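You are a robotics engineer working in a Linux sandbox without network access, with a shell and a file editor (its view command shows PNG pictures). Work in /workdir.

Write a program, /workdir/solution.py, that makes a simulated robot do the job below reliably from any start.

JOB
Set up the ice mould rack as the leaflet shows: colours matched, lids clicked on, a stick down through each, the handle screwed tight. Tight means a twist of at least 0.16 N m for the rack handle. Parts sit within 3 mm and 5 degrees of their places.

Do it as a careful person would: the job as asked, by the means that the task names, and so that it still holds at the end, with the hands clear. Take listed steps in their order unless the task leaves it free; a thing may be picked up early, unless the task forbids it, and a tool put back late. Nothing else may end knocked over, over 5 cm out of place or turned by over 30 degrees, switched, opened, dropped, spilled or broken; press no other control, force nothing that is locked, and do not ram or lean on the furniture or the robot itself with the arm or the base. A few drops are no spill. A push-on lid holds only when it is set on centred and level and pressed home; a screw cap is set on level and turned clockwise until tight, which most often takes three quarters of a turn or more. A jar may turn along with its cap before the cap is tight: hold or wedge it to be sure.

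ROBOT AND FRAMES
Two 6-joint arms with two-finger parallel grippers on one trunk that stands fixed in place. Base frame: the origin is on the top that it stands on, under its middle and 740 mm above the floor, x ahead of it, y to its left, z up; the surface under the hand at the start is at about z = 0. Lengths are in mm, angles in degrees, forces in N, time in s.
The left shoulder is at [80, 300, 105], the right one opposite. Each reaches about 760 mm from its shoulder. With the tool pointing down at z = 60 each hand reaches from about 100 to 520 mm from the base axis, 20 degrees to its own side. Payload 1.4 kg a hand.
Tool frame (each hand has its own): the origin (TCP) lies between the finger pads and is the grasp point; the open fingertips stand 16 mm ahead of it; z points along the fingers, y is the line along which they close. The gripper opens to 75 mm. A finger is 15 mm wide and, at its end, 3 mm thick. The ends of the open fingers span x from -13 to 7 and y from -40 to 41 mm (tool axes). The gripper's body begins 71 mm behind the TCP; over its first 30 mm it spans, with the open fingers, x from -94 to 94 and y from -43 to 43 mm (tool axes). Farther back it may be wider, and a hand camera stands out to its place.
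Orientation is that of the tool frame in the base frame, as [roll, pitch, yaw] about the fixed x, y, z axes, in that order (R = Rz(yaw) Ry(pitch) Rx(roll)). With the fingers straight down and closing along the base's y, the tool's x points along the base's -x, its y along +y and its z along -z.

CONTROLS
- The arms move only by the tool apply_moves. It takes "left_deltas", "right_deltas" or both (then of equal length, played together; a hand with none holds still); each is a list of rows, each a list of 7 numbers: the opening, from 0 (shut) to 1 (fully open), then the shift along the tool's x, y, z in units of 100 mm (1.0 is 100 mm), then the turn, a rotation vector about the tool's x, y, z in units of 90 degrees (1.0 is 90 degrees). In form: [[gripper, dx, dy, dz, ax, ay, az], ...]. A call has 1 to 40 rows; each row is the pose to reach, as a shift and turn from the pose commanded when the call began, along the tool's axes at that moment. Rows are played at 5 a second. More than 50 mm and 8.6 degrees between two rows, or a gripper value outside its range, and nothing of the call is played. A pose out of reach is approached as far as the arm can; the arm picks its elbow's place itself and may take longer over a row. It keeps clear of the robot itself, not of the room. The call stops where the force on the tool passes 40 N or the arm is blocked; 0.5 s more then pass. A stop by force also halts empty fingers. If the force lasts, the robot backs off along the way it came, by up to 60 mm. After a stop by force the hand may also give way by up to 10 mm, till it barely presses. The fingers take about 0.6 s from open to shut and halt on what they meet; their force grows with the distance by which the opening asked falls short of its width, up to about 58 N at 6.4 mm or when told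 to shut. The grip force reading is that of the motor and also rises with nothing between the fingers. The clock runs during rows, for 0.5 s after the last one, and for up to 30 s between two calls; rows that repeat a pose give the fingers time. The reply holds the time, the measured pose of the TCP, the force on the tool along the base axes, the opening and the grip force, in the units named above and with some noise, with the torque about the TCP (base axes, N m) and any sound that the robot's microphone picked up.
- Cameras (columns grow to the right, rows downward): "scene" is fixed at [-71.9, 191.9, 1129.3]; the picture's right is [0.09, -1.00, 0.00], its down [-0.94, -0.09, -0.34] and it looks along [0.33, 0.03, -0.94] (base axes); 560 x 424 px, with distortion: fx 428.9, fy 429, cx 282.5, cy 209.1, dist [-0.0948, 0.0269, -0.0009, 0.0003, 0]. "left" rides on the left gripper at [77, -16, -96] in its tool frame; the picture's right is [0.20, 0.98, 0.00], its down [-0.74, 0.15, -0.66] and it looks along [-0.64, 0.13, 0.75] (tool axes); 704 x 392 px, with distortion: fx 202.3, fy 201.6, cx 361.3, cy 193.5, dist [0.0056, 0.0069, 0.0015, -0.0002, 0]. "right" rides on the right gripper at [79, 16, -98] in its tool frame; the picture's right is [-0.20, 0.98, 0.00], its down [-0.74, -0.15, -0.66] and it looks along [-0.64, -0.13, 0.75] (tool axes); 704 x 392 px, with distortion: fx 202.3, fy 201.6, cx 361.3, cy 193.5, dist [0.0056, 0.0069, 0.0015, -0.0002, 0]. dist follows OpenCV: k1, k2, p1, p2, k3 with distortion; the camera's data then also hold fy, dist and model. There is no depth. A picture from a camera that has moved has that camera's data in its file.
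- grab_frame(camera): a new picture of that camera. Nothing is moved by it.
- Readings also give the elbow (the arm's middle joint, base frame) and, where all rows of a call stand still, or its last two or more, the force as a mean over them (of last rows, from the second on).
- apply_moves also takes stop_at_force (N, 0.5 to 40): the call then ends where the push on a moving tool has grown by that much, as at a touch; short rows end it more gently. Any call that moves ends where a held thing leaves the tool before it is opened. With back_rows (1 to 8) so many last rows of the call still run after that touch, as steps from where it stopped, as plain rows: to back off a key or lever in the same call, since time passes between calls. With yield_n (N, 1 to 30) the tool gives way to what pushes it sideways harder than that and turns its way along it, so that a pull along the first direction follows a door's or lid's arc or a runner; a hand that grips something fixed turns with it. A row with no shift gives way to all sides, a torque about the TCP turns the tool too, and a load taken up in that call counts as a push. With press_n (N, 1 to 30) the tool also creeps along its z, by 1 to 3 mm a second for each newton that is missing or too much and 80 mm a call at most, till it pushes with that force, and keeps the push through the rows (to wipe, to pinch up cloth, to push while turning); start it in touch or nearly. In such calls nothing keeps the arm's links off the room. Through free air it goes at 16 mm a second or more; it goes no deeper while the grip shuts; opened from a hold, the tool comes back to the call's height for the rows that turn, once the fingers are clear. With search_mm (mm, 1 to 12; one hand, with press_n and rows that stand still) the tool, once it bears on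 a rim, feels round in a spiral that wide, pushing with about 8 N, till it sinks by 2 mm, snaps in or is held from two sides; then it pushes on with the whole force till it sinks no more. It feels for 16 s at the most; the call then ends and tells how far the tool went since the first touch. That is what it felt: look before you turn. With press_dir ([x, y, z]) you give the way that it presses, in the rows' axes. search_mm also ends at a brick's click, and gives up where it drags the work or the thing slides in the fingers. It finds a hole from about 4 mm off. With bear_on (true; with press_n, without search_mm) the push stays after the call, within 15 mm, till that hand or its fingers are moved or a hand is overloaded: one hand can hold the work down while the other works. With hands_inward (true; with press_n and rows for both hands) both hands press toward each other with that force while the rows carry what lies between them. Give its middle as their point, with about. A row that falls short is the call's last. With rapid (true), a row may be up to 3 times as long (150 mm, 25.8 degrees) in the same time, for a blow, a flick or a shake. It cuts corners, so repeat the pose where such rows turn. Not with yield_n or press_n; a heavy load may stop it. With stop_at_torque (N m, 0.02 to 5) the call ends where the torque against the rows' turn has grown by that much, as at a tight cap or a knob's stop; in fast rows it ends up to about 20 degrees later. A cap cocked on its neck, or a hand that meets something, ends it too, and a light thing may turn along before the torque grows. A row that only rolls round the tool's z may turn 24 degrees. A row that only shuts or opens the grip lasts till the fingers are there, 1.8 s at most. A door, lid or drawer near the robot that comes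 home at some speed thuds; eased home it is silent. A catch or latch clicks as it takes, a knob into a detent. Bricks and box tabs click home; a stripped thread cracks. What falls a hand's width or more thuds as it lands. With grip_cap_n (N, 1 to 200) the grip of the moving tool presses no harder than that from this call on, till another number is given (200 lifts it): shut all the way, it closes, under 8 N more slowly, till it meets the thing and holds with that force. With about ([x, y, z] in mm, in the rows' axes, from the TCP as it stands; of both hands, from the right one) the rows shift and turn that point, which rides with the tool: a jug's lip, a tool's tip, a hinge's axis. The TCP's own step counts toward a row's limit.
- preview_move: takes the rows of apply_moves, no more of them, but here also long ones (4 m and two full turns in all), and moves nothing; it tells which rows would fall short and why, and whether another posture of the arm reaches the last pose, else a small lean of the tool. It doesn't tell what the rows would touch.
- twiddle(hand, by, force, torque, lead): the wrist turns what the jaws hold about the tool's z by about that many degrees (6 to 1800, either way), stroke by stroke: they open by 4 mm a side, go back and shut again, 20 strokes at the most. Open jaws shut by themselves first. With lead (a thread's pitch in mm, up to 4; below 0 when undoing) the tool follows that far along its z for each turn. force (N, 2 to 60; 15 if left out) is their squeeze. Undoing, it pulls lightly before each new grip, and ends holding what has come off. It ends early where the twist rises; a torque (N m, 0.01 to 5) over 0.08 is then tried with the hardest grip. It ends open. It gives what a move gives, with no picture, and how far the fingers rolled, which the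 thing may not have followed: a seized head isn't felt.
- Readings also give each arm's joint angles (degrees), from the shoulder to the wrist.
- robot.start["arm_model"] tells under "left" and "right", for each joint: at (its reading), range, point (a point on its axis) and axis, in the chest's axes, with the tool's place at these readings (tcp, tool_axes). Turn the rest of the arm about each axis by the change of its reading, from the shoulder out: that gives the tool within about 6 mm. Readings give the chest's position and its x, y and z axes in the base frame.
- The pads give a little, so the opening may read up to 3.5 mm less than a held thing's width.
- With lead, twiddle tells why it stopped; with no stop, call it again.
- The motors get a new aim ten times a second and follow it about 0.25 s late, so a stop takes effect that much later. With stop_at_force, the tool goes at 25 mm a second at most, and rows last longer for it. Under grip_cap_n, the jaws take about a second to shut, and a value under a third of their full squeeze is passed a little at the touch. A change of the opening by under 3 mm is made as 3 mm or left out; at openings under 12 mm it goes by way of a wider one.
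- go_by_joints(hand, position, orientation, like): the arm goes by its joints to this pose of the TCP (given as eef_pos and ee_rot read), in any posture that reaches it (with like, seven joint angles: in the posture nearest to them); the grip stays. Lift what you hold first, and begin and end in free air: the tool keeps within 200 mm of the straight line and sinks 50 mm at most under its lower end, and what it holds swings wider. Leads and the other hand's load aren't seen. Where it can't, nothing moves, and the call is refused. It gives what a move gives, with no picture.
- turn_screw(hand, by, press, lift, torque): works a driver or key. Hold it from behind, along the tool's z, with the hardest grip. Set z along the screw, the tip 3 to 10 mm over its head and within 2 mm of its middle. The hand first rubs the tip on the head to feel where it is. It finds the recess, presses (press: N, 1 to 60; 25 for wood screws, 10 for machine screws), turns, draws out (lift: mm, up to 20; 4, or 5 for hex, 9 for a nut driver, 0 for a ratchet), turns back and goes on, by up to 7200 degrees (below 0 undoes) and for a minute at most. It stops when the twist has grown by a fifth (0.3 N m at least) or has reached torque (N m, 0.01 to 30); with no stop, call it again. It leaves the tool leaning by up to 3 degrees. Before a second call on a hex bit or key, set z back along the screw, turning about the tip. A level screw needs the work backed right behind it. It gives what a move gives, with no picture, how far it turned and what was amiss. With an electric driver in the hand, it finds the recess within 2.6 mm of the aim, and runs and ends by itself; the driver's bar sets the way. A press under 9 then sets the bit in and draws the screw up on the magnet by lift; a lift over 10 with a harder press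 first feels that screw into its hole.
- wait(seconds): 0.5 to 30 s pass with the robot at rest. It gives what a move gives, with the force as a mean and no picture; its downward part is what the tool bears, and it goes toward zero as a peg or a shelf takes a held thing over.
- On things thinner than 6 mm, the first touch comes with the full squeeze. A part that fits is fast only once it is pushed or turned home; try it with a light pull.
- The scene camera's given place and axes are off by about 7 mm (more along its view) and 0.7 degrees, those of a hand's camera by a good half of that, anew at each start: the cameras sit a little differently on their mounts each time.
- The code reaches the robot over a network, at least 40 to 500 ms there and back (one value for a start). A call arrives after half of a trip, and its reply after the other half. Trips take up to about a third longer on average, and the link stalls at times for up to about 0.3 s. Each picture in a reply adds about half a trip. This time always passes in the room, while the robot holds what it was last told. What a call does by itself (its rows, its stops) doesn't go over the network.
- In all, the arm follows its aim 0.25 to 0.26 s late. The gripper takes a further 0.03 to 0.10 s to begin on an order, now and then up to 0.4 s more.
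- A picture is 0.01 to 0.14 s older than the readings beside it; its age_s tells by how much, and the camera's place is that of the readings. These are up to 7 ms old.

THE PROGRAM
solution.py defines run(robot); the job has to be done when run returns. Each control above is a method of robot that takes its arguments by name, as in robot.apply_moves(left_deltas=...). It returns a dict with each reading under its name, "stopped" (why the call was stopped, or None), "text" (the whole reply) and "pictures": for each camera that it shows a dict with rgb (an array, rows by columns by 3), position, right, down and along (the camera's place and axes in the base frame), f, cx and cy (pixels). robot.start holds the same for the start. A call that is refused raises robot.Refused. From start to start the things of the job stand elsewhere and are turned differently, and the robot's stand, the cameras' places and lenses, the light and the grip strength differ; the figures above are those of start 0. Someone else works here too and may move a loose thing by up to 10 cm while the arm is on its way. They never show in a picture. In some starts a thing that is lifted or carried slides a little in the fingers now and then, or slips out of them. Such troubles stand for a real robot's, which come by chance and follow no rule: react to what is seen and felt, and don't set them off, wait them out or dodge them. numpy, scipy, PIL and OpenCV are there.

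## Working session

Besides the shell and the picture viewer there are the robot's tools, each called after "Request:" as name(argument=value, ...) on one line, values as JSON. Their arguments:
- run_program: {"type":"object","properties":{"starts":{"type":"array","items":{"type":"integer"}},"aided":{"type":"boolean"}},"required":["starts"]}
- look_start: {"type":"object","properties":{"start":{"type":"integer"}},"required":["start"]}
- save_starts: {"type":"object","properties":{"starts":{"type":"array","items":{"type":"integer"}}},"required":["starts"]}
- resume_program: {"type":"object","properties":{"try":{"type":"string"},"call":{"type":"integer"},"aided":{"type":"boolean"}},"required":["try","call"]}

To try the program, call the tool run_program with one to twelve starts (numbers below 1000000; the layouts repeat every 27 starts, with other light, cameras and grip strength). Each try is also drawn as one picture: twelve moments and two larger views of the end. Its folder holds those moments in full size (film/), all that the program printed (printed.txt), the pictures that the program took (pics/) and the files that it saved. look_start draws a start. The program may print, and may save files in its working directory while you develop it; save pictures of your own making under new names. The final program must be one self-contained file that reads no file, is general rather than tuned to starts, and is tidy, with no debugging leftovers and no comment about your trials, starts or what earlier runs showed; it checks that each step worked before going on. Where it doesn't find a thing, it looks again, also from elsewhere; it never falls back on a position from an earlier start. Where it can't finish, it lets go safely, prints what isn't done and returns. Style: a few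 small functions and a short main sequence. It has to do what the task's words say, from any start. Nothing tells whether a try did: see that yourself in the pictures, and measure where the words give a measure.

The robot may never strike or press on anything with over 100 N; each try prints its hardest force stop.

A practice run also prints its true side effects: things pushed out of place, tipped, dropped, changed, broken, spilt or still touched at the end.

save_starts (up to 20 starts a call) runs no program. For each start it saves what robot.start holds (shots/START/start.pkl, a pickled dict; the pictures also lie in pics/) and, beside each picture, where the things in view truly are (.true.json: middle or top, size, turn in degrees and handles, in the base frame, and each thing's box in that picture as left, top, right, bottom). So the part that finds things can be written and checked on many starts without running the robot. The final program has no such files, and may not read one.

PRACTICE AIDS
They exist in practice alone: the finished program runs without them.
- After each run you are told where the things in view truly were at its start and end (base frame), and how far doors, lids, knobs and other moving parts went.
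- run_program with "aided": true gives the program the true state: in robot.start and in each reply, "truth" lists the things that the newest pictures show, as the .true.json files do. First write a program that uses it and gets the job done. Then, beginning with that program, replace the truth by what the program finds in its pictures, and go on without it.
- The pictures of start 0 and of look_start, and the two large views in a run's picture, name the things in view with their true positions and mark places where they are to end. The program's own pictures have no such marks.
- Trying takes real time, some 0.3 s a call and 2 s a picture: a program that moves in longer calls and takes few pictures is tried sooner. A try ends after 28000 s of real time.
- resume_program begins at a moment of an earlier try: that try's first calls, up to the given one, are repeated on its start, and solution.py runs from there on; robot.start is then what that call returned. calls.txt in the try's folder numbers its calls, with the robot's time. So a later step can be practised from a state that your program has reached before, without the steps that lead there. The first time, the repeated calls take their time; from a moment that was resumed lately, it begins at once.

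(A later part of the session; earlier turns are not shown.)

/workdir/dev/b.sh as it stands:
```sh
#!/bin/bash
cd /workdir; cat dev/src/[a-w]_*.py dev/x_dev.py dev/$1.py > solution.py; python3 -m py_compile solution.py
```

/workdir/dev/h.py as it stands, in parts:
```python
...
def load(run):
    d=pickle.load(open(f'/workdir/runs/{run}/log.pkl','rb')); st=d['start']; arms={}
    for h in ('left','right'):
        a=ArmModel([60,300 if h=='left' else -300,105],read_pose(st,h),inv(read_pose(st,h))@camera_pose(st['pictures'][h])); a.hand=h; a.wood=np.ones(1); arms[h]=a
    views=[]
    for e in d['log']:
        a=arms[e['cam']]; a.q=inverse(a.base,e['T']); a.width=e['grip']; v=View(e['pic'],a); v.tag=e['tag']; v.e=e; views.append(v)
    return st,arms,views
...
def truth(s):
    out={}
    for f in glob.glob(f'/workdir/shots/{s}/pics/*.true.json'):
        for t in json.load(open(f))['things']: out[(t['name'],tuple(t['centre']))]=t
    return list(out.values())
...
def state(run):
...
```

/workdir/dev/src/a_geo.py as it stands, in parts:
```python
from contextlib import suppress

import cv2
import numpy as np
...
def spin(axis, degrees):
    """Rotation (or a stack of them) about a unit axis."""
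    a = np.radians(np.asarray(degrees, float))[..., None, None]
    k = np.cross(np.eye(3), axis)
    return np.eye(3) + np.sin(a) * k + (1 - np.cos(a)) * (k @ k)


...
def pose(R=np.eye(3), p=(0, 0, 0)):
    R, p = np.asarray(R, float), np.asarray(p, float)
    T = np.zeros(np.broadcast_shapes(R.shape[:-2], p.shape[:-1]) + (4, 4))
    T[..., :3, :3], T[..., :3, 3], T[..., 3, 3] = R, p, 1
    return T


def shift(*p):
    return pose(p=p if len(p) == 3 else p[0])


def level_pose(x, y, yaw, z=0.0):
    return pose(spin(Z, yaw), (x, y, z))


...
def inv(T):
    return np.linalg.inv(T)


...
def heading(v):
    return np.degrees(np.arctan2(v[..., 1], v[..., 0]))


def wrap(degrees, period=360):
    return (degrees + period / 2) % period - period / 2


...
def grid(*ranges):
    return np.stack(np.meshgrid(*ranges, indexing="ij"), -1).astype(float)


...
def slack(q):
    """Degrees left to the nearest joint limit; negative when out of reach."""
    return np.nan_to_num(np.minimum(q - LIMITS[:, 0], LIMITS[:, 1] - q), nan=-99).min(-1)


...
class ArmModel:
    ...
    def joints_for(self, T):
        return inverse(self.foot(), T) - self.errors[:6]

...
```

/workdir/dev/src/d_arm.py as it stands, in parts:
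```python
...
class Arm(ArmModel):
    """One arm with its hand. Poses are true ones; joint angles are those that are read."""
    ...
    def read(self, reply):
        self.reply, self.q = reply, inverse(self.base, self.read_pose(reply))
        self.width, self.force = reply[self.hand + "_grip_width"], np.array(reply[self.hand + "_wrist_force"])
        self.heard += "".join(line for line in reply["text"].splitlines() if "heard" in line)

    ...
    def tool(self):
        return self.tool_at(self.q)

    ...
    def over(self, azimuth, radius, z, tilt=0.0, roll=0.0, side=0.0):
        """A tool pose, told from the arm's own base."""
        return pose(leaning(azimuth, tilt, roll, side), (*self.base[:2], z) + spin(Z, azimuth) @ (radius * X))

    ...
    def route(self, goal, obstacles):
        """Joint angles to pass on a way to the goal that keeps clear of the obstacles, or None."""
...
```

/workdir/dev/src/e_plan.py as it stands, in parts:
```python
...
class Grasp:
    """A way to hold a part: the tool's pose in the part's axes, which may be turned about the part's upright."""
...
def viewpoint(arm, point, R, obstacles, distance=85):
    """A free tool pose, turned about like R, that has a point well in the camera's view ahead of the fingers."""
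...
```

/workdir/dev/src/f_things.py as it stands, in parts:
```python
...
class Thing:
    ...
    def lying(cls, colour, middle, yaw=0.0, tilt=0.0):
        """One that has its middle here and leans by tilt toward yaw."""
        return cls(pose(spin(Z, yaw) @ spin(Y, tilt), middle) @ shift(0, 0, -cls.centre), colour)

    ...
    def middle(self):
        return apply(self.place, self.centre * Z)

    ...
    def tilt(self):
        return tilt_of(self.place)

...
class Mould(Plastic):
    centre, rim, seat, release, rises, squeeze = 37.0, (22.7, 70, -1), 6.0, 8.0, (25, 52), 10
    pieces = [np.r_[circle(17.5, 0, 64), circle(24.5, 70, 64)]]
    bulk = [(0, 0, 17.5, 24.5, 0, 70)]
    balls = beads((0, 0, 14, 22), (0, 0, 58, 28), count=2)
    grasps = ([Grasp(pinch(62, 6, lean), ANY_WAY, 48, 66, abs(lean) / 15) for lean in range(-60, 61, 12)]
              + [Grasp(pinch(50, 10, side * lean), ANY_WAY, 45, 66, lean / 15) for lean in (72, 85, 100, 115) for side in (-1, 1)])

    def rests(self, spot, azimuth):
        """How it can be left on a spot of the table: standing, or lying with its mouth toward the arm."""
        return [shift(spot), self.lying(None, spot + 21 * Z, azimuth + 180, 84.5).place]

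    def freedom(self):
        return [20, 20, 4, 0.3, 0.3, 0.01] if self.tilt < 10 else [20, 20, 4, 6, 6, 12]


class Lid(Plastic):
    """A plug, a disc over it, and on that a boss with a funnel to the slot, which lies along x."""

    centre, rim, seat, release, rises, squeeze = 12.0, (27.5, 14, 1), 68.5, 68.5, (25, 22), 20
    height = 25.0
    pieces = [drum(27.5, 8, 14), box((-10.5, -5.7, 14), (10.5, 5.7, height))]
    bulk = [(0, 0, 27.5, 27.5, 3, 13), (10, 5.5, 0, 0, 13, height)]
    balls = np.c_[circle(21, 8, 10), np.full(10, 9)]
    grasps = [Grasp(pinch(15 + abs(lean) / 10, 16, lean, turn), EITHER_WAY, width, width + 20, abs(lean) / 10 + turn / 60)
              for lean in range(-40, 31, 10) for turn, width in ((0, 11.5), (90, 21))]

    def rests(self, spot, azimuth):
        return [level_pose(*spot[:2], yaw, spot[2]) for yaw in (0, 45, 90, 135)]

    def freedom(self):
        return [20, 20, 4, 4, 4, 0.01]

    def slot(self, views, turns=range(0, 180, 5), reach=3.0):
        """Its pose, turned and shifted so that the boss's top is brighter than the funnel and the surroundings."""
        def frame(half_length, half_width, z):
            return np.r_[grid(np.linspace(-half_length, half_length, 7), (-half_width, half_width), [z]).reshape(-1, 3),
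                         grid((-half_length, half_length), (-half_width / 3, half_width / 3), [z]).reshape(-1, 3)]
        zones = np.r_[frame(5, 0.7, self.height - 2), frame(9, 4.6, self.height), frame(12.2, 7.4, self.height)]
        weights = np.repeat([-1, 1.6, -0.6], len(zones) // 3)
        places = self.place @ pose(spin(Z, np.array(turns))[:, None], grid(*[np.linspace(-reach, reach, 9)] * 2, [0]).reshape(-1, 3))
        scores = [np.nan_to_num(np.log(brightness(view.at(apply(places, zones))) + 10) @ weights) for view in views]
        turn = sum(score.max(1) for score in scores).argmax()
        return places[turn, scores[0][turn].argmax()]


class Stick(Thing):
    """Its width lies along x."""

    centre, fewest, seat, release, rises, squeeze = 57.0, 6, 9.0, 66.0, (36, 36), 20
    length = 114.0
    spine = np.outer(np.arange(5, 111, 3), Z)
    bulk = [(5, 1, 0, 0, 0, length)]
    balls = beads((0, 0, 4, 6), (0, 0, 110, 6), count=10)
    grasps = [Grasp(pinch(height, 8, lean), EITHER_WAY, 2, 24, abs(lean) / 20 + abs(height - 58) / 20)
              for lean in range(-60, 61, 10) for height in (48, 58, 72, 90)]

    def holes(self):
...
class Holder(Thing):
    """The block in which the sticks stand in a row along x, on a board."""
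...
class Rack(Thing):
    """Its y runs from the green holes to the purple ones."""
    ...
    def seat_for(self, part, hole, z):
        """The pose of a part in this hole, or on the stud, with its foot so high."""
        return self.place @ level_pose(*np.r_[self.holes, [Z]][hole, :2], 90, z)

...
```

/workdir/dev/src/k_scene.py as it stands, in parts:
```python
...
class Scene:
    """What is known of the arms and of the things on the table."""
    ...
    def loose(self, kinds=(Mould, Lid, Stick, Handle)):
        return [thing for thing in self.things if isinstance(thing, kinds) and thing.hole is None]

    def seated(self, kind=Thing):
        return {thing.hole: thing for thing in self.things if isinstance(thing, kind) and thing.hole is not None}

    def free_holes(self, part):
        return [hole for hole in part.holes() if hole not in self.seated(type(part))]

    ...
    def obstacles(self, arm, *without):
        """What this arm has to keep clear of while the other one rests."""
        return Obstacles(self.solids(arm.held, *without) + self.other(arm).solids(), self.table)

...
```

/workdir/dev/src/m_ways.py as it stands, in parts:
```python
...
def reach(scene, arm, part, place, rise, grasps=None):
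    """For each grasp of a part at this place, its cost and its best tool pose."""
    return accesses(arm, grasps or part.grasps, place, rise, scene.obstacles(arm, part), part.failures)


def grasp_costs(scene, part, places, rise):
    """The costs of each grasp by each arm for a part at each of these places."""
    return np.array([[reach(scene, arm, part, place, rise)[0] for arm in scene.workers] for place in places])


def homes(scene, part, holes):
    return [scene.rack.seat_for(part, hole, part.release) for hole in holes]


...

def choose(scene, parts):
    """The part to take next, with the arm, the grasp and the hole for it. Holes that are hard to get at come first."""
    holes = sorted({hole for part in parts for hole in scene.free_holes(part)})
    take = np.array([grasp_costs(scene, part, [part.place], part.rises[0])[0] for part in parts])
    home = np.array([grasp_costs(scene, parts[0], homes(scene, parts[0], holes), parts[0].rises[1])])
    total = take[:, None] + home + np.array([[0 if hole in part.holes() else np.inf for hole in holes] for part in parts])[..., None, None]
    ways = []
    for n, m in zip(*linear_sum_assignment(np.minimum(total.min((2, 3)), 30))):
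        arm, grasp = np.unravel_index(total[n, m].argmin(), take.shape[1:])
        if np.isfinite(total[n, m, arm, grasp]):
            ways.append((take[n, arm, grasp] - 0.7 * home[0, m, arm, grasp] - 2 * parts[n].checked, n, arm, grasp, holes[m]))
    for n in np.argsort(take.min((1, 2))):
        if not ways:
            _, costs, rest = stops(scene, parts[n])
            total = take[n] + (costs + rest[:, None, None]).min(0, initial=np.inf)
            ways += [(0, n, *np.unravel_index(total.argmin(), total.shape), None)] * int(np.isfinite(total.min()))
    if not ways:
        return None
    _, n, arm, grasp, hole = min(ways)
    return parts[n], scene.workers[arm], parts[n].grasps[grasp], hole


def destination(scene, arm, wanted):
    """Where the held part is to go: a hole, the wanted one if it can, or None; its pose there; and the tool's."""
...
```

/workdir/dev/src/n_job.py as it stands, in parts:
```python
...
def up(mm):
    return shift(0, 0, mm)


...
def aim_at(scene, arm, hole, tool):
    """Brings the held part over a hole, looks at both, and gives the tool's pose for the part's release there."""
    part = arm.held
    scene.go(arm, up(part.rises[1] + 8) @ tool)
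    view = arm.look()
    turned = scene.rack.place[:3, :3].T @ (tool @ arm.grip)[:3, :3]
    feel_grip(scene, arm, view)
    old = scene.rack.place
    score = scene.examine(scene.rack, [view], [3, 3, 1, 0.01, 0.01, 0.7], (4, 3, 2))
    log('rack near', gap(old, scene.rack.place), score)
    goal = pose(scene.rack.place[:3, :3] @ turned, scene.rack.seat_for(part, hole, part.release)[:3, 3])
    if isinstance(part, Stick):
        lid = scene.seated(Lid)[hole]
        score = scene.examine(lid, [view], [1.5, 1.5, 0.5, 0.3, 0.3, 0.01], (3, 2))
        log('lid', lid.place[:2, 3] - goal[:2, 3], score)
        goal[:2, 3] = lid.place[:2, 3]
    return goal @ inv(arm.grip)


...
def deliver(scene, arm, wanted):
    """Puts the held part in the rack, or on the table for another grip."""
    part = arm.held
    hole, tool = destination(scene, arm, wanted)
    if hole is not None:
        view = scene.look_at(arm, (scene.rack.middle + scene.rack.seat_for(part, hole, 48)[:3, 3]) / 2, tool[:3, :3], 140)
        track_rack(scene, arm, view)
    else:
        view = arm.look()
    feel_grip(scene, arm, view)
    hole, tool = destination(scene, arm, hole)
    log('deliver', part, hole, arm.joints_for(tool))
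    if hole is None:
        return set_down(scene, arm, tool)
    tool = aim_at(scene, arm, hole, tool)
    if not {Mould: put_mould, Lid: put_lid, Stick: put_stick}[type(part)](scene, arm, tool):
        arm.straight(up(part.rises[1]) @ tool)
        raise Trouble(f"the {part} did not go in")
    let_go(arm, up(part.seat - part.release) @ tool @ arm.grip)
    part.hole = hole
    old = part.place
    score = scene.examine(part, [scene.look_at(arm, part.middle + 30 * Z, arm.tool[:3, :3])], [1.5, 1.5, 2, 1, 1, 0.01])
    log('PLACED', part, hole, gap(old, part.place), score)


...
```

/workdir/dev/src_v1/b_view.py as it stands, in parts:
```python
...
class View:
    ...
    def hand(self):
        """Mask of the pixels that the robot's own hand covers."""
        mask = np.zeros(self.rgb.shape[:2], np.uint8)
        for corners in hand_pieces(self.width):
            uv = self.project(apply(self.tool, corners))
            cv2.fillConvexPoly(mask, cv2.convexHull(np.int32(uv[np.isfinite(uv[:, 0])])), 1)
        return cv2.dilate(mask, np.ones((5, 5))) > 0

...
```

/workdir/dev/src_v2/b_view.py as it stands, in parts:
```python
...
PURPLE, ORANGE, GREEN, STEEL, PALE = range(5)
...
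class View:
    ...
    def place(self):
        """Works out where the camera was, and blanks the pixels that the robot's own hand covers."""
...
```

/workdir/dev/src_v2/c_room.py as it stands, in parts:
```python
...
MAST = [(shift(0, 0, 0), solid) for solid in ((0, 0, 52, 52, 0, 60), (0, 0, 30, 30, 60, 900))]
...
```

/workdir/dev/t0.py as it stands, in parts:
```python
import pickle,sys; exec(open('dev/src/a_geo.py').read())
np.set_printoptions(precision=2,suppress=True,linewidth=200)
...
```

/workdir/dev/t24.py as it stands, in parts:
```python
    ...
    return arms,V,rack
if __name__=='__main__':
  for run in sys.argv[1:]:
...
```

```bash
cd /workdir/dev; cat > t32.py <<'E'
from h import *
def log(*a): pass
d=pickle.load(open('/workdir/runs/010_start0/state.pkl','rb'))
class FakeTable:
    def __init__(s,rack): s.rack=rack
    def distance(s,p): return np.full(p.shape[:-1],99.)
    def spots(s,known,radius):
        P=grid(range(40,480,60),range(-500,700,60),[0]).reshape(-1,3); r=known.distance(P+10*Z,90); return [P[k] for k in np.argsort(-r,kind='stable') if r[k]>radius+15][::3]
def make(s):
    sc=Scene.__new__(Scene); sc.arms=[]
    for h in ('left','right'):
        a=Arm.__new__(Arm); a.held=None; a.__dict__.update(d['arms'][h]); a.errors=np.zeros(15); a.rest=a.joints_for(a.over(50 if h=='left' else -25,290,230,23)); a.q=a.rest.copy(); sc.arms.append(a)
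    sc.workers=sc.arms; T=truth(s); r=[t for t in T if 'rack' in t['name']][0]
    sc.rack=Rack(level_pose(*r['centre'][:2],r['yaw']+90)); sc.table=FakeTable(sc.rack)
    sc.fixed=MAST+[(sc.rack.place@pose(spin(Y,13),(222,0,0)),(8,210,0,0,0,330))]; sc.things=[sc.rack]
    st=np.array([t['centre'] for t in T if 'stick' in t['name']]); y=(st[:,1].min()+90) if s!=6 else st[:,1].min()+90
    sc.holder=Holder(level_pose(st[0,0],y,90,8),PALE); sc.things+=[sc.holder]+[Stick(sc.holder.place@shift(k*X),PALE) for k in Holder.slots]
    for t in T:
        w=t['name'].split()
        if w[0] in ('purple','orange','green'):
            c=['purple','orange','green'].index(w[0])
            if w[-1]=='lid': sc.things.append(Lid(level_pose(*t['centre'][:2],t['yaw'],t['centre'][2]-12.5),c))
            else: sc.things.append(Mould.lying(c,np.array(t['centre'])+2*Z*(t['tilt']<5),t['yaw'],t['tilt']))
    return sc
if __name__=='__main__':
  for s in map(int,sys.argv[1:]):
    sc=make(s); out=[]; t0=time.time()
    for kind in (Mould,Lid,Stick):
        for it in range(12):
            parts=[p for p in sc.loose(kind) if sc.free_holes(p)]
            if not parts: break
            way=choose(sc,parts)
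            if way is None: out.append('NOWAY'+str([p.middle.round().tolist() for p in parts])); break
            p,a,g,hole=way; c,tool=reach(sc,a,p,p.place,p.rises[0],[g]); tool=tool[0]; a.opening=g.opening; a.width=g.opening
            r=''
            for b in sc.arms:
                if b is not a: b.q=b.rest.copy()
            try: viewpoint(a,p.middle,tool[:3,:3],sc.obstacles(a))
            except Trouble: r+='V'
            goal=a.joints_for(up(p.rises[0])@tool)
            if a.route(goal,sc.obstacles(a)) is None: r+='R'
            a.q=goal; a.held=p; a.grip=inv(tool)@p.place; a.width=g.width; a.opening=0
            hole,t2=destination(sc,a,hole); c2=reach(sc,a,p,t2@a.grip,p.rises[hole is not None],[Grasp(inv(a.grip),[0],0,a.width+16)])[0]
            goal=a.joints_for(up(p.rises[hole is not None]+8*(hole is not None))@t2)
            if slack(goal)<0: r+='U'
            elif a.route(goal,sc.obstacles(a)) is None: r+='r'
            a.q=np.nan_to_num(goal); a.held=None; p.hole=hole; p.place=up(p.seat-p.release)@t2@a.grip if hole is not None else t2@a.grip
            lean=np.degrees(np.arccos(-inv(a.grip)[2,2]))
            out.append(f'{a.hand[0]}{"-" if hole is None else hole}:{lean:.0f}/{c[0]+c2[0]:.0f}{r}')
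        out.append('|')
        for h in range(6):
            if h not in sc.seated(kind): p=kind(sc.rack.seat_for(None,h,kind.seat),PALE if kind is Stick else h//2); p.hole=h; sc.things.append(p)
    print(s,f'{time.time()-t0:.0f}s',' '.join(out),flush=True)
E
(python3 t32.py 0 1 2 3 4 6 7 > o1.txt 2>&1 &  python3 t32.py 8 11 12 14 18 22 24 > o2.txt 2>&1; wait); cat o1.txt o2.txt
```

```text
0 11s l2:0/0 l0:0/0 l3:0/0 l1:12/0 l5:36/1 l-:100/7 l-:48/3 l4:0/0 | l0:0/1 l1:0/1 l3:0/1 | l0:10/3 l1:10/3 l2:10/2 l5:20/1 l4:20/2 r3:50/2 |
1 13s l0:0/0 l1:0/0 l5:0/0 l2:0/0 l3:12/0 l-:100/4 r-:48/3 l4:0/0 | l3:0/1 l1:0/1 r-:0/2 l2:0/1 | l0:10/3 l2:10/2 l1:10/3 l4:20/1 r3:40/2U r5:30/1 |
2 6s l2:0/0 l1:0/0 l0:0/0 l3:12/0 l5:0/0 l4:0/1 | l1:0/1 l0:10/2 l3:0/2 | l0:10/2 l1:10/3 l2:10/2 l5:20/1 l4:20/2 r3:50/2 |
3 7s l5:0/0 l1:0/0 l0:0/0 l2:0/0 l3:48/4 NOWAY[[488.0, 407.0, 21.0]] | l0:20/2 l3:0/2 r1:30/3U | l0:20/2 l2:20/1 l4:30/1 l3:40/2 r5:20/1 r1:40/2 |
4 7s l1:0/0 l5:0/0 l2:0/0 l3:0/0 l0:24/1 l4:48/4 | l0:10/2 l2:0/1 l3:0/1 l1:10/2 | l0:10/3 r5:20/2 l2:20/1 l3:20/1 r4:30/2 r1:50/3U |
6 11s l1:0/0 l2:12/0 r4:24/1 l5:24/1 r3:0/1 r-:60/4 r0:12/0 | r2:10/1 r3:0/1 r0:10/2 r1:10/2 | r4:10/1 r5:10/1 r3:10/1 r2:20/1 r0:20/1 r1:20/1 |
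7 6s l4:0/0 l2:0/0 l3:0/0 l0:0/0 l5:0/0 | l3:0/1 l2:0/1 l0:20/2 r1:30/3U | l0:20/2 l2:20/1 l4:30/1 l3:40/2 r5:20/1 r1:40/2 |
8 7s l1:0/0 l5:0/0 l2:0/0 l0:0/0 l4:24/2Rr NOWAY[[473.0, 396.0, 34.0]] | l1:0/1 l0:0/2 l3:0/1 | l0:10/3 l2:10/2 l4:20/1 l5:20/1 r3:40/2U NOWAY[[395.0, -69.0, 65.0]] |
11 13s l0:0/0 l5:0/0 l2:0/0 l1:0/0 l-:100/4 l-:48/4 l4:0/0 | l0:0/1 l3:0/1 l2:0/2 r-:20/1 l1:0/2 | l0:10/3 l2:20/1 l4:10/1 r5:20/1 r3:30/1 r1:50/3 |
12 10s l4:0/0 l2:0/0 l5:0/0 l3:0/0 l0:0/0 l1:24/1 | l1:20/2 r-:0/2 l0:0/1 r-:20/4 l3:0/1 | l0:20/2 l2:20/1 l4:30/1 r5:20/1 l1:30/2 r3:30/1 |
14 8s l3:0/0 l0:0/0 l1:24/1 NOWAY[[381.0, 172.0, 21.0], [148.0, 296.0, 21.0]] | l0:20/2 r1:30/3 r2:30/4 r3:20/3 | r5:10/2 l0:30/2 l2:30/1 r4:20/1 r3:20/1 r1:30/2 |
18 5s l4:0/0 l5:0/0 l1:0/0 l2:0/0 l0:0/0 l3:60/5 | l1:0/1 l0:0/1 l2:0/3 | l0:10/2 l1:10/3 l2:10/2 l4:20/1 r3:40/2U r5:30/1 |
22 6s l0:0/0 l1:0/0 l5:0/0 l3:0/0 l4:0/0 l2:0/1 | l3:0/1 l1:10/2 l0:20/2 | l0:10/3 r5:20/2 l2:20/2 l4:20/1 r3:40/2 NOWAY[[395.0, -119.0, 65.0]] |
24 6s l5:0/0 l1:0/0 l3:0/0 l0:0/0 l2:0/0 NOWAY[[492.0, 563.0, 21.0]] | l1:0/1 l0:10/2 l3:10/2 | l0:10/3 l4:20/1 l2:10/2 l5:20/1 r3:50/2 NOWAY[[403.0, -82.0, 65.0]] |
```

```bash
cd /workdir/dev; cat > t33.py <<'E'
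__name__='x'; exec(open('t32.py').read())
for s in range(27):
    sc=make(s)
    for p in sc.loose(Mould):
        if p.tilt>10:
            keep=sc.things; sc.things=[t for t in keep if not isinstance(t,Mould) or t is p]
            c=grasp_costs(sc,p,[p.place],25)[0]; sc.things=keep
            az=heading(p.middle-sc.arms[0].base)
            leans=list(range(-60,61,12))+[side*l for l in (72,85,100,115) for side in (-1,1)]
            print(s,p.middle.round(),'tilt',p.tilt.round(),'mouth rel',wrap(heading(p.place[:3,2])-az).round(),'r',np.linalg.norm((p.middle-sc.arms[0].base)[:2]).round(),[[(l,round(x)) for l,x in zip(leans,cc) if np.isfinite(x)] for cc in c])
E
python3 t33.py
```

```text
0 [165. 375.  21.] tilt 85.0 mouth rel -112.0 r 129.0 [[(100, 6), (115, 5)], []]
1 [467. 482.  21.] tilt 85.0 mouth rel 53.0 r 446.0 [[(-85, 5), (-100, 4), (-115, 5)], []]
3 [267. 582.  21.] tilt 85.0 mouth rel 125.0 r 350.0 [[(-60, 4), (-48, 3), (48, 3), (60, 3), (-72, 3), (72, 3), (-85, 7), (85, 3), (100, 4), (115, 7)], []]
3 [488. 407.  21.] tilt 85.0 mouth rel 77.0 r 441.0 [[(-72, 5), (-85, 5), (-100, 6)], []]
4 [163. 395.  21.] tilt 85.0 mouth rel 86.0 r 140.0 [[(-60, 3), (-48, 3), (-72, 3), (72, 3), (-85, 3), (85, 3), (-100, 4), (100, 4), (-115, 8)], []]
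6 [146. 136.  21.] tilt 85.0 mouth rel -6.0 r 185.0 [[(-72, 3), (-85, 3), (-100, 4)], [(60, 3), (72, 3), (85, 3)]]
8 [473. 396.  34.] tilt 54.0 mouth rel 50.0 r 424.0 [[(-72, 3)], []]
11 [ 98. 449.  21.] tilt 85.0 mouth rel 178.0 r 154.0 [[(85, 6), (100, 4), (115, 4)], []]
14 [381. 172.  21.] tilt 85.0 mouth rel 39.0 r 346.0 [[(-72, 6), (-85, 3), (-100, 6)], []]
14 [148. 296.  21.] tilt 85.0 mouth rel 95.0 r 88.0 [[], []]
15 [ -3. 594.  21.] tilt 85.0 mouth rel 77.0 r 301.0 [[(-60, 3), (-48, 3), (60, 5), (-72, 3), (72, 3), (-85, 3), (85, 3), (-100, 4), (100, 4), (-115, 5), (115, 5)], []]
15 [ 56. 625.  21.] tilt 85.0 mouth rel 81.0 r 325.0 [[(-60, 3), (-48, 3), (60, 3), (-72, 3), (72, 3), (-85, 3), (85, 3), (-100, 4), (100, 4), (-115, 5), (115, 5)], []]
16 [464. 439.  34.] tilt 56.0 mouth rel 50.0 r 427.0 [[(-60, 2), (-48, 2), (-72, 3), (72, 4), (-85, 3), (85, 4), (-100, 4)], []]
16 [485. 514.  21.] tilt 85.0 mouth rel -114.0 r 476.0 [[(72, 4), (-85, 5), (85, 5), (-100, 8), (100, 6)], []]
17 [466. 437.  21.] tilt 85.0 mouth rel 81.0 r 428.0 [[(60, 6), (-72, 3), (72, 5), (-85, 5), (85, 5), (-100, 6), (-115, 7)], []]
18 [147. 517.  21.] tilt 85.0 mouth rel 16.0 r 234.0 [[(-60, 4), (-72, 3), (-85, 3), (-100, 4), (-115, 4)], []]
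21 [479. 523.  21.] tilt 85.0 mouth rel 65.0 r 475.0 [[(-72, 7), (-85, 5)], []]
21 [151. 467.  21.] tilt 85.0 mouth rel -165.0 r 190.0 [[(72, 3), (85, 3), (100, 4), (115, 4)], []]
24 [492. 563.  21.] tilt 85.0 mouth rel 26.0 r 506.0 [[(-100, 5), (-115, 4)], []]
26 [496. 598.  21.] tilt 85.0 mouth rel -101.0 r 528.0 [[(-85, 5), (85, 5), (-100, 6)], []]
```

```bash
cd /workdir/dev; python3 - <<'E'
def sub(f,a,b,n=1):
    s=open(f).read(); assert a in s,(f,a); open(f,'w').write(s.replace(a,b,n))
f='src/f_things.py'
sub(f,'''standing, or lying with its mouth toward the arm."""
        return [shift(spot), self.lying(None, spot + 21 * Z, azimuth + 180, 84.5).place]''','''standing, or lying with its mouth sideways or toward the arm."""
        return [shift(spot)] + [self.lying(None, spot + 21 * Z, azimuth + yaw, 84.5).place for yaw in (95, 180, -95)]''')
sub(f,'for lean in (72, 85, 100, 115) for','for lean in (72, 85, 100, 115, 130) for')
sub(f,'(25, 52), 10','(25, 54), 10'); sub(f,'(25, 22), 20','(25, 26), 20'); sub(f,'(36, 36), 20','(34, 37), 20')
sub('src/n_job.py','up(part.rises[1] + 8)','up(part.rises[1])')
f='src/m_ways.py'
s=open(f).read(); a=s.index('def choose'); b=s.index('    for n in np.argsort')
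s=s[:a]+'''def choose(scene, parts):
    """The part to take next, with the arm, the grasp and the hole for it. Holes that will be hard to get at later come first."""
    holes, kind = sorted({hole for part in parts for hole in scene.free_holes(part)}), type(parts[0])
    seats = [kind(scene.rack.seat_for(parts[0], hole, kind.seat)) for hole in holes]
    later = copy(scene)
    later.things = [thing for thing in scene.things if thing not in parts] + seats
    take, take_later = (np.array([grasp_costs(one, part, [part.place], kind.rises[0])[0] for part in parts]) for one in (scene, later))
    home, home_later = (np.array([grasp_costs(one, seat, homes(scene, seat, [hole]), kind.rises[1])[0] for seat, hole in zip(seats, holes)])
                        for one in (scene, later))
    loss = np.minimum(home_later, home + 6) - np.minimum(home, 99)
    unfit = np.array([[0 if hole in part.holes() else np.inf for hole in holes] for part in parts])[..., None, None]
    ways = []
    for n, m in zip(*linear_sum_assignment(np.minimum((take_later[:, None] + home + loss / 2 + unfit).min((2, 3)), 30))):
        total = take[n] + home[m] + unfit[n, m]
        arm, grasp = np.unravel_index(total.argmin(), total.shape)
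        if np.isfinite(total.min()):
            wait = (take[n] - take_later[n].clip(0, 99) - loss[m] - 0.2 * home[m])[arm, grasp]
            ways.append((wait + 0.3 * take[n, arm, grasp] - 2 * parts[n].checked, n, arm, grasp, holes[m]))
'''+s[b:]
s=s.replace("np.minimum(home_later, home + 6) - np.minimum(home, 99)","np.minimum(home_later, home + 6).clip(0, 99) - home.clip(0, 99)").replace("(take[n] - take_later[n].clip(0, 99) - loss[m] - 0.2 * home[m])[arm, grasp]","take[n, arm, grasp] - take_later[n, arm, grasp] - loss[m, arm, grasp] - 0.2 * home[m, arm, grasp]")
open(f,'w').write(s)
sub('src/a_geo.py','from contextlib import suppress\n','from contextlib import suppress\nfrom copy import copy\n')
sub('t32.py',"+8*(hole is not None)","")
E
(python3 t32.py 0 1 2 3 4 6 7 16 21 > o1.txt 2>&1 &  python3 t32.py 8 11 12 14 18 22 24 26 17 > o2.txt 2>&1; wait); cat o1.txt o2.txt
```

```text
0 15s l2:0/0 l0:0/0 l3:0/0 l1:12/0 l5:36/1 l-:115/6 l4:48/3 | l0:0/1 l1:0/1 l3:0/1 | l0:10/3 l1:10/3 l5:20/1 l2:10/2 l4:20/1 r3:50/2 |
1 17s l3:0/0 l1:0/0 l0:0/0 l5:0/0 l2:12/0 l-:100/4 r4:48/3 | l3:0/1 l1:0/1 r-:0/2 l2:0/1 | l1:10/3 l5:10/1 l2:20/3 l0:10/3 l4:20/1 r3:40/2 |
2 9s l2:0/0 l0:0/0 l3:12/0 l5:0/0 l1:0/0 l4:0/1 | l1:0/1 l0:10/2 l3:0/2 | l0:10/3 l1:10/3 l5:20/1 l2:10/2 l4:20/1 r3:50/2 |
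3 15s l1:0/0 l2:0/0 l0:0/0 l5:0/0 l3:48/4 l-:72/6 l4:48/4 | l0:20/2 l3:0/2 r1:40/3 | l2:20/1 l0:30/2 l4:20/1 r5:20/1 r3:30/1 r1:40/2 |
4 11s l2:0/0 l4:0/0 l3:0/0 l1:0/0 l0:24/1 l5:48/3 | l2:0/1 l0:10/2 l3:0/1 l1:10/2 | l1:10/3 l4:20/1 l2:30/2 l0:10/3 l3:30/2 r5:30/1 |
6 17s l1:0/0 l2:12/0 r4:24/1 l5:24/1 r3:0/1 r-:60/4 r0:12/0 | r2:10/1 r3:0/1 r0:10/2 r1:10/2 | r5:10/1 r3:10/1 r4:20/1 r2:20/1 r1:10/2 r0:20/1 |
7 10s l3:0/0 l2:0/0 l4:0/0 l0:0/0 l5:0/0 | l3:0/1 l2:0/1 l0:20/2 r1:40/3 | l2:20/1 l0:30/2 l4:20/1 r5:20/1 r3:30/1 r1:40/2 |
16 15s l4:0/0 l0:0/0 l5:0/0 l2:0/0 l1:48/2 l-:72/5 l3:48/3 | l1:0/1 l0:20/3 r-:10/1 l3:0/1 | l1:10/3 l0:10/3 l5:10/1 l2:20/3 l4:20/1 r3:50/2 |
21 18s l4:0/0 l5:0/0 l1:0/0 l2:0/0 l-:72/3 l3:48/4 l-:85/6 l0:48/4 | l1:0/1 l0:10/2 l2:20/6 | l0:10/3 l2:10/2 l1:10/3 l5:20/1 l4:20/1 r3:50/2 |
8 12s l2:0/0 l5:0/0 l0:0/0 l1:0/0 l4:24/2Rr NOWAY[[473.0, 396.0, 34.0]] | l1:0/1 l0:0/2 l3:0/1 | r1:60/3 l0:10/3 l5:10/1 l4:20/1 l2:10/2 r3:40/2 |
11 17s l2:0/0 l0:0/0 l5:0/0 l1:0/0 l-:100/4 l4:48/4 | l0:0/1 l3:0/1 l2:0/2 r-:20/1 l1:0/2 | r1:50/2 l0:10/3 l4:10/1 l5:10/1 l2:20/1 r3:30/1 |
12 14s l3:0/0 l4:0/1 l0:0/0 l2:0/0 l5:0/0 l1:24/1 | l1:20/2 r-:0/2 l0:0/1 r-:20/4 l3:0/1 | l1:20/2 l2:20/1 l0:30/2 r5:20/1 r3:30/1 r4:30/2 |
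14 16s l3:0/0 l0:0/0 l1:24/1 l-:85/4 l5:48/3 NOWAY[[148.0, 296.0, 21.0]] | l0:20/2 r1:30/3 r2:30/4 r3:20/3 | l0:30/2 l2:30/1 r4:20/1 r5:20/1 r3:20/1 r1:30/1 |
18 9s l3:60/5 l4:0/0 l5:0/0 l1:0/0 l2:0/0 l0:0/0 | l1:0/1 l0:0/1 l2:0/3 | l2:10/3 l1:10/3 l4:20/1 l0:10/2 l5:20/1 r3:40/2 |
22 9s l3:0/0 l4:0/0 l1:0/0 l0:0/0 l5:0/0 l2:0/1 | l3:0/1 l1:10/2 l0:20/2 | r1:50/3 l0:10/3 l4:20/1 l5:20/1 l2:30/2 r3:40/2 |
24 13s l3:0/0 l5:0/0 l0:0/0 l1:0/0 l2:0/0 l-:100/5 l4:48/4 | l1:0/1 l0:10/2 l3:10/2 | r1:60/3 l0:10/3 l2:20/2 l5:10/1 l4:20/1 r3:50/2 |
26 14s l5:0/0 l0:0/0 l1:0/0 l2:0/0 l3:0/0 l-:85/6 l4:48/4 | l3:0/1 l1:0/1 l0:0/2 | l0:10/3 l1:10/3 l5:20/1 l2:10/2 l4:20/1 r3:50/2 |
17 9s l4:0/0 l0:0/0 l1:0/0 l3:24/1 l2:0/1 l5:60/9 | l0:0/1 l1:0/1 l3:0/1 | l1:10/4 l0:10/3 l5:10/1 l2:20/3 l4:20/1 r3:50/2 |
```

```bash
cd /workdir/dev; ./b.sh e11
```

```text
(no output)
```

Request:
run_program(starts=[0,1,3,6])

```text
start 0: the program ran to its end; ended at 391 s after 204 calls; force stops 0; side effects: none; picture: runs/016_start0/film.png
truly, at the start (base frame, mm): ice mould rack middle [298.0, 258.0, 31.0], turned -89.0 degrees; purple ice mould middle [323.0, 515.0, 43.0], turned -90.0 degrees; lolly stick middle [395.0, 75.0, 65.0], turned -90.0 degrees; purple ice mould middle [403.0, 586.0, 43.0], turned -55.0 degrees; lolly stick middle [395.0, 39.0, 65.0], turned -90.0 degrees; orange ice mould middle [57.0, 478.0, 35.0], turned 56.0 degrees; lolly stick middle [395.0, 3.0, 65.0], turned -90.0 degrees; orange ice mould middle [317.0, 441.0, 43.0], turned 131.0 degrees; lolly stick middle [395.0, -33.0, 65.0], turned -90.0 degrees; green ice mould middle [165.0, 375.0, 21.0], turned -76.0 degrees; lolly stick middle [395.0, -69.0, 65.0], turned -90.0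 degrees; green ice mould middle [558.0, 547.0, 35.0], turned 142.0 degrees; lolly stick middle [395.0, -105.0, 65.0], turned -90.0 degrees; purple mould lid middle [224.0, -41.0, 21.0], turned 102.0 degrees; purple mould lid middle [323.0, -15.0, 21.0], turned -90.0 degrees; orange mould lid middle [200.0, 84.0, 18.0], turned -6.0 degrees
truly, at the end (base frame, mm): ice mould rack middle [298.0, 258.0, 31.0], turned -89.0 degrees; purple ice mould middle [342.0, 336.0, 41.0], turned -122.0 degrees; lolly stick middle [395.0, 75.0, 65.0], turned -90.0 degrees; purple ice mould middle [403.0, 586.0, 43.0], turned -55.0 degrees; lolly stick middle [395.0, 39.0, 65.0], turned -90.0 degrees; orange ice mould middle [343.0, 260.0, 41.0], turned -33.0 degrees; lolly stick middle [395.0, 3.0, 65.0], turned -90.0 degrees; orange ice mould middle [252.0, 256.0, 41.0], turned 87.0 degrees; lolly stick middle [395.0, -33.0, 65.0], turned -90.0 degrees; green ice mould middle [164.0, 374.0, 21.0], turned -77.0 degrees; lolly stick middle [395.0, -69.0, 65.0], turned -90.0 degrees; green ice mould middle [255.0, 182.0, 41.0], turned -136.0 degrees; lolly stick middle [395.0, -105.0, 65.0], turned -90.0 degrees; purple mould lid middle [224.0, -41.0, 21.0], turned 102.0 degrees; purple mould lid middle [323.0, -15.0, 21.0], turned -90.0 degrees; orange mould lid middle [200.0, 84.0, 18.0], turned -6.0 degrees

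start 1: the program ran to its end; ended at 568 s after 325 calls; force stops 0; side effects: ice lid orange1 is still touched; picture: runs/016_start1/film.png
truly, at the start (base frame, mm): ice mould rack middle [296.0, 238.0, 31.0], turned -90.0 degrees; purple ice mould middle [320.0, 502.0, 43.0], turned -96.0 degrees; lolly stick middle [395.0, 75.0, 65.0], turned -90.0 degrees; purple ice mould middle [238.0, 445.0, 43.0], turned -48.0 degrees; lolly stick middle [395.0, 39.0, 65.0], turned -90.0 degrees; orange ice mould middle [410.0, 571.0, 43.0], turned 146.0 degrees; lolly stick middle [395.0, 3.0, 65.0], turned -90.0 degrees; orange ice mould middle [133.0, 516.0, 35.0], turned -91.0 degrees; lolly stick middle [395.0, -33.0, 65.0], turned -90.0 degrees; green ice mould middle [149.0, 129.0, 35.0], turned -65.0 degrees; lolly stick middle [395.0, -69.0, 65.0], turned -90.0 degrees; green ice mould middle [467.0, 482.0, 21.0], turned 77.0 degrees; lolly stick middle [395.0, -105.0, 65.0], turned -90.0 degrees; purple mould lid middle [323.0, -15.0, 21.0], turned -90.0 degrees; orange mould lid middle [503.0, -100.0, 13.0], turned 127.0 degrees; orange mould lid middle [287.0, 66.0, 21.0], turned 130.0 degrees
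truly, at the end (base frame, mm): ice mould rack middle [296.0, 238.0, 31.0], turned -90.0 degrees; purple ice mould middle [342.0, 315.0, 41.0], turned -130.0 degrees; purple ice mould middle [250.0, 314.0, 41.0], turned -82.0 degrees; orange ice mould middle [343.0, 239.0, 41.0], turned 105.0 degrees; lolly stick middle [395.0, 3.0, 65.0], turned -90.0 degrees; orange ice mould middle [251.0, 237.0, 41.0], turned 175.0 degrees; lolly stick middle [395.0, -33.0, 65.0], turned -90.0 degrees; green ice mould middle [250.0, 163.0, 41.0], turned -32.0 degrees; lolly stick middle [395.0, -69.0, 65.0], turned -90.0 degrees; green ice mould middle [341.0, 162.0, 41.0], turned 119.0 degrees; lolly stick middle [395.0, -105.0, 65.0], turned -90.0 degrees; purple mould lid middle [113.0, 43.0, 13.0], turned -94.0 degrees; purple mould lid middle [323.0, -15.0, 21.0], turned -90.0 degrees; orange mould lid middle [503.0, -100.0, 13.0], turned 127.0 degrees; orange mould lid middle [342.0, 235.0, 111.0], turned 91.0 degrees; green mould lid middle [133.0, -175.0, 13.0], turned 125.0 degrees

start 3: the program ran to its end; ended at 465 s after 244 calls; force stops 0; side effects: none; picture: runs/016_start3/film.png
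truly, at the start (base frame, mm): ice mould rack middle [290.0, 150.0, 31.0], turned -90.0 degrees; purple ice mould middle [323.0, 415.0, 43.0], turned -90.0 degrees; lolly stick middle [395.0, -25.0, 65.0], turned -90.0 degrees; purple ice mould middle [61.0, 449.0, 35.0], turned -71.0 degrees; lolly stick middle [395.0, -61.0, 65.0], turned -90.0 degrees; orange ice mould middle [367.0, 518.0, 43.0], turned -70.0 degrees; lolly stick middle [395.0, -97.0, 65.0], turned -90.0 degrees; orange ice mould middle [267.0, 582.0, 21.0], turned 179.0 degrees; lolly stick middle [395.0, -133.0, 65.0], turned -90.0 degrees; green ice mould middle [488.0, 407.0, 21.0], turned 91.0 degrees; lolly stick middle [395.0, -169.0, 65.0], turned -90.0 degrees; green ice mould middle [251.0, 384.0, 43.0], turned -73.0 degrees; lolly stick middle [395.0, -205.0, 65.0], turned -90.0 degrees; purple mould lid middle [238.0, -331.0, 13.0], turned -54.0 degrees; purple mould lid middle [323.0, -115.0, 21.0], turned -90.0 degrees; orange mould lid middle [128.0, 82.0, 13.0], turned -12.0 degrees
truly, at the end (base frame, mm): ice mould rack middle [290.0, 150.0, 31.0], turned -90.0 degrees; purple ice mould middle [245.0, 226.0, 41.0], turned -157.0 degrees; lolly stick middle [395.0, -25.0, 65.0], turned -90.0 degrees; purple ice mould middle [334.0, 228.0, 52.0], turned -174.0 degrees; lolly stick middle [395.0, -61.0, 65.0], turned -90.0 degrees; orange ice mould middle [337.0, 150.0, 41.0], turned -160.0 degrees; orange ice mould middle [243.0, 151.0, 41.0], turned 88.0 degrees; green ice mould middle [488.0, 407.0, 21.0], turned 91.0 degrees; green ice mould middle [244.0, 74.0, 41.0], turned -152.0 degrees; purple mould lid middle [238.0, -331.0, 13.0], turned -54.0 degrees; purple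 mould lid middle [323.0, -115.0, 21.0], turned -90.0 degrees; orange mould lid middle [128.0, 82.0, 13.0], turned -12.0 degrees; orange mould lid middle [135.0, -73.0, 13.0], turned -90.0 degrees; green mould lid middle [242.0, -89.0, 21.0], turned -73.0 degrees; green mould lid middle [445.0, -174.0, 18.0], turned -178.0 degrees; rack handle middle [410.0, 223.0, 15.0], turned -92.0 degrees

start 6: the program ran to its end; ended at 723 s after 398 calls; force stops 0; side effects: ice lid purple1 is still touched; picture: runs/016_start6/film.png
truly, at the start (base frame, mm): ice mould rack middle [288.0, -47.0, 31.0], turned -87.0 degrees; purple ice mould middle [323.0, 215.0, 43.0], turned -90.0 degrees; lolly stick middle [395.0, -225.0, 65.0], turned -90.0 degrees; purple ice mould middle [146.0, 136.0, 21.0], turned -68.0 degrees; lolly stick middle [395.0, -261.0, 65.0], turned -90.0 degrees; orange ice mould middle [48.0, 110.0, 35.0], turned 142.0 degrees; lolly stick middle [395.0, -297.0, 65.0], turned -90.0 degrees; orange ice mould middle [403.0, 295.0, 43.0], turned -70.0 degrees; lolly stick middle [395.0, -333.0, 65.0], turned -90.0 degrees; green ice mould middle [443.0, 13.0, 35.0], turned -164.0 degrees; lolly stick middle [395.0, -369.0, 65.0], turned -90.0 degrees; green ice mould middle [411.0, 141.0, 43.0], turned 100.0 degrees; purple mould lid middle [192.0, -441.0, 17.0], turned -109.0 degrees; purple mould lid middle [323.0, -315.0, 21.0], turned -90.0 degrees; orange mould lid middle [302.0, -413.0, 21.0], turned 92.0 degrees; orange mould lid middle [237.0, -225.0, 21.0], turned 25.0 degrees
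truly, at the end (base frame, mm): ice mould rack middle [288.0, -47.0, 31.0], turned -87.0 degrees; purple ice mould middle [238.0, 27.0, 41.0], turned -121.0 degrees; lolly stick middle [395.0, -225.0, 65.0], turned -90.0 degrees; purple ice mould middle [330.0, 32.0, 41.0], turned 55.0 degrees; orange ice mould middle [335.0, -43.0, 41.0], turned 167.0 degrees; orange ice mould middle [242.0, -49.0, 41.0], turned -127.0 degrees; green ice mould middle [246.0, -126.0, 41.0], turned 165.0 degrees; green ice mould middle [338.0, -118.0, 43.0], turned 75.0 degrees; purple mould lid middle [192.0, -441.0, 17.0], turned -109.0 degrees; purple mould lid middle [329.0, 33.0, 110.0], turned 93.0 degrees; orange mould lid middle [335.0, -43.0, 81.0], turned -87.0 degrees; orange mould lid middle [242.0, -49.0, 81.0], turned 93.0 degrees; green mould lid middle [338.0, -124.0, 82.0], turned 96.0 degrees; rack handle middle [270.0, 162.0, 21.0], turned 70.0 degrees; mould board middle [315.0, 215.0, 10.0], turned -90.0 degrees; woven napkin middle [378.0, 473.0, 28.0], its own corners [[428.0, 444.0, 25.0], [343.0, 498.0, 0.0], [329.0, 405.0, 0.0], [469.0, 425.0, 0.0]], 23% lying open
```

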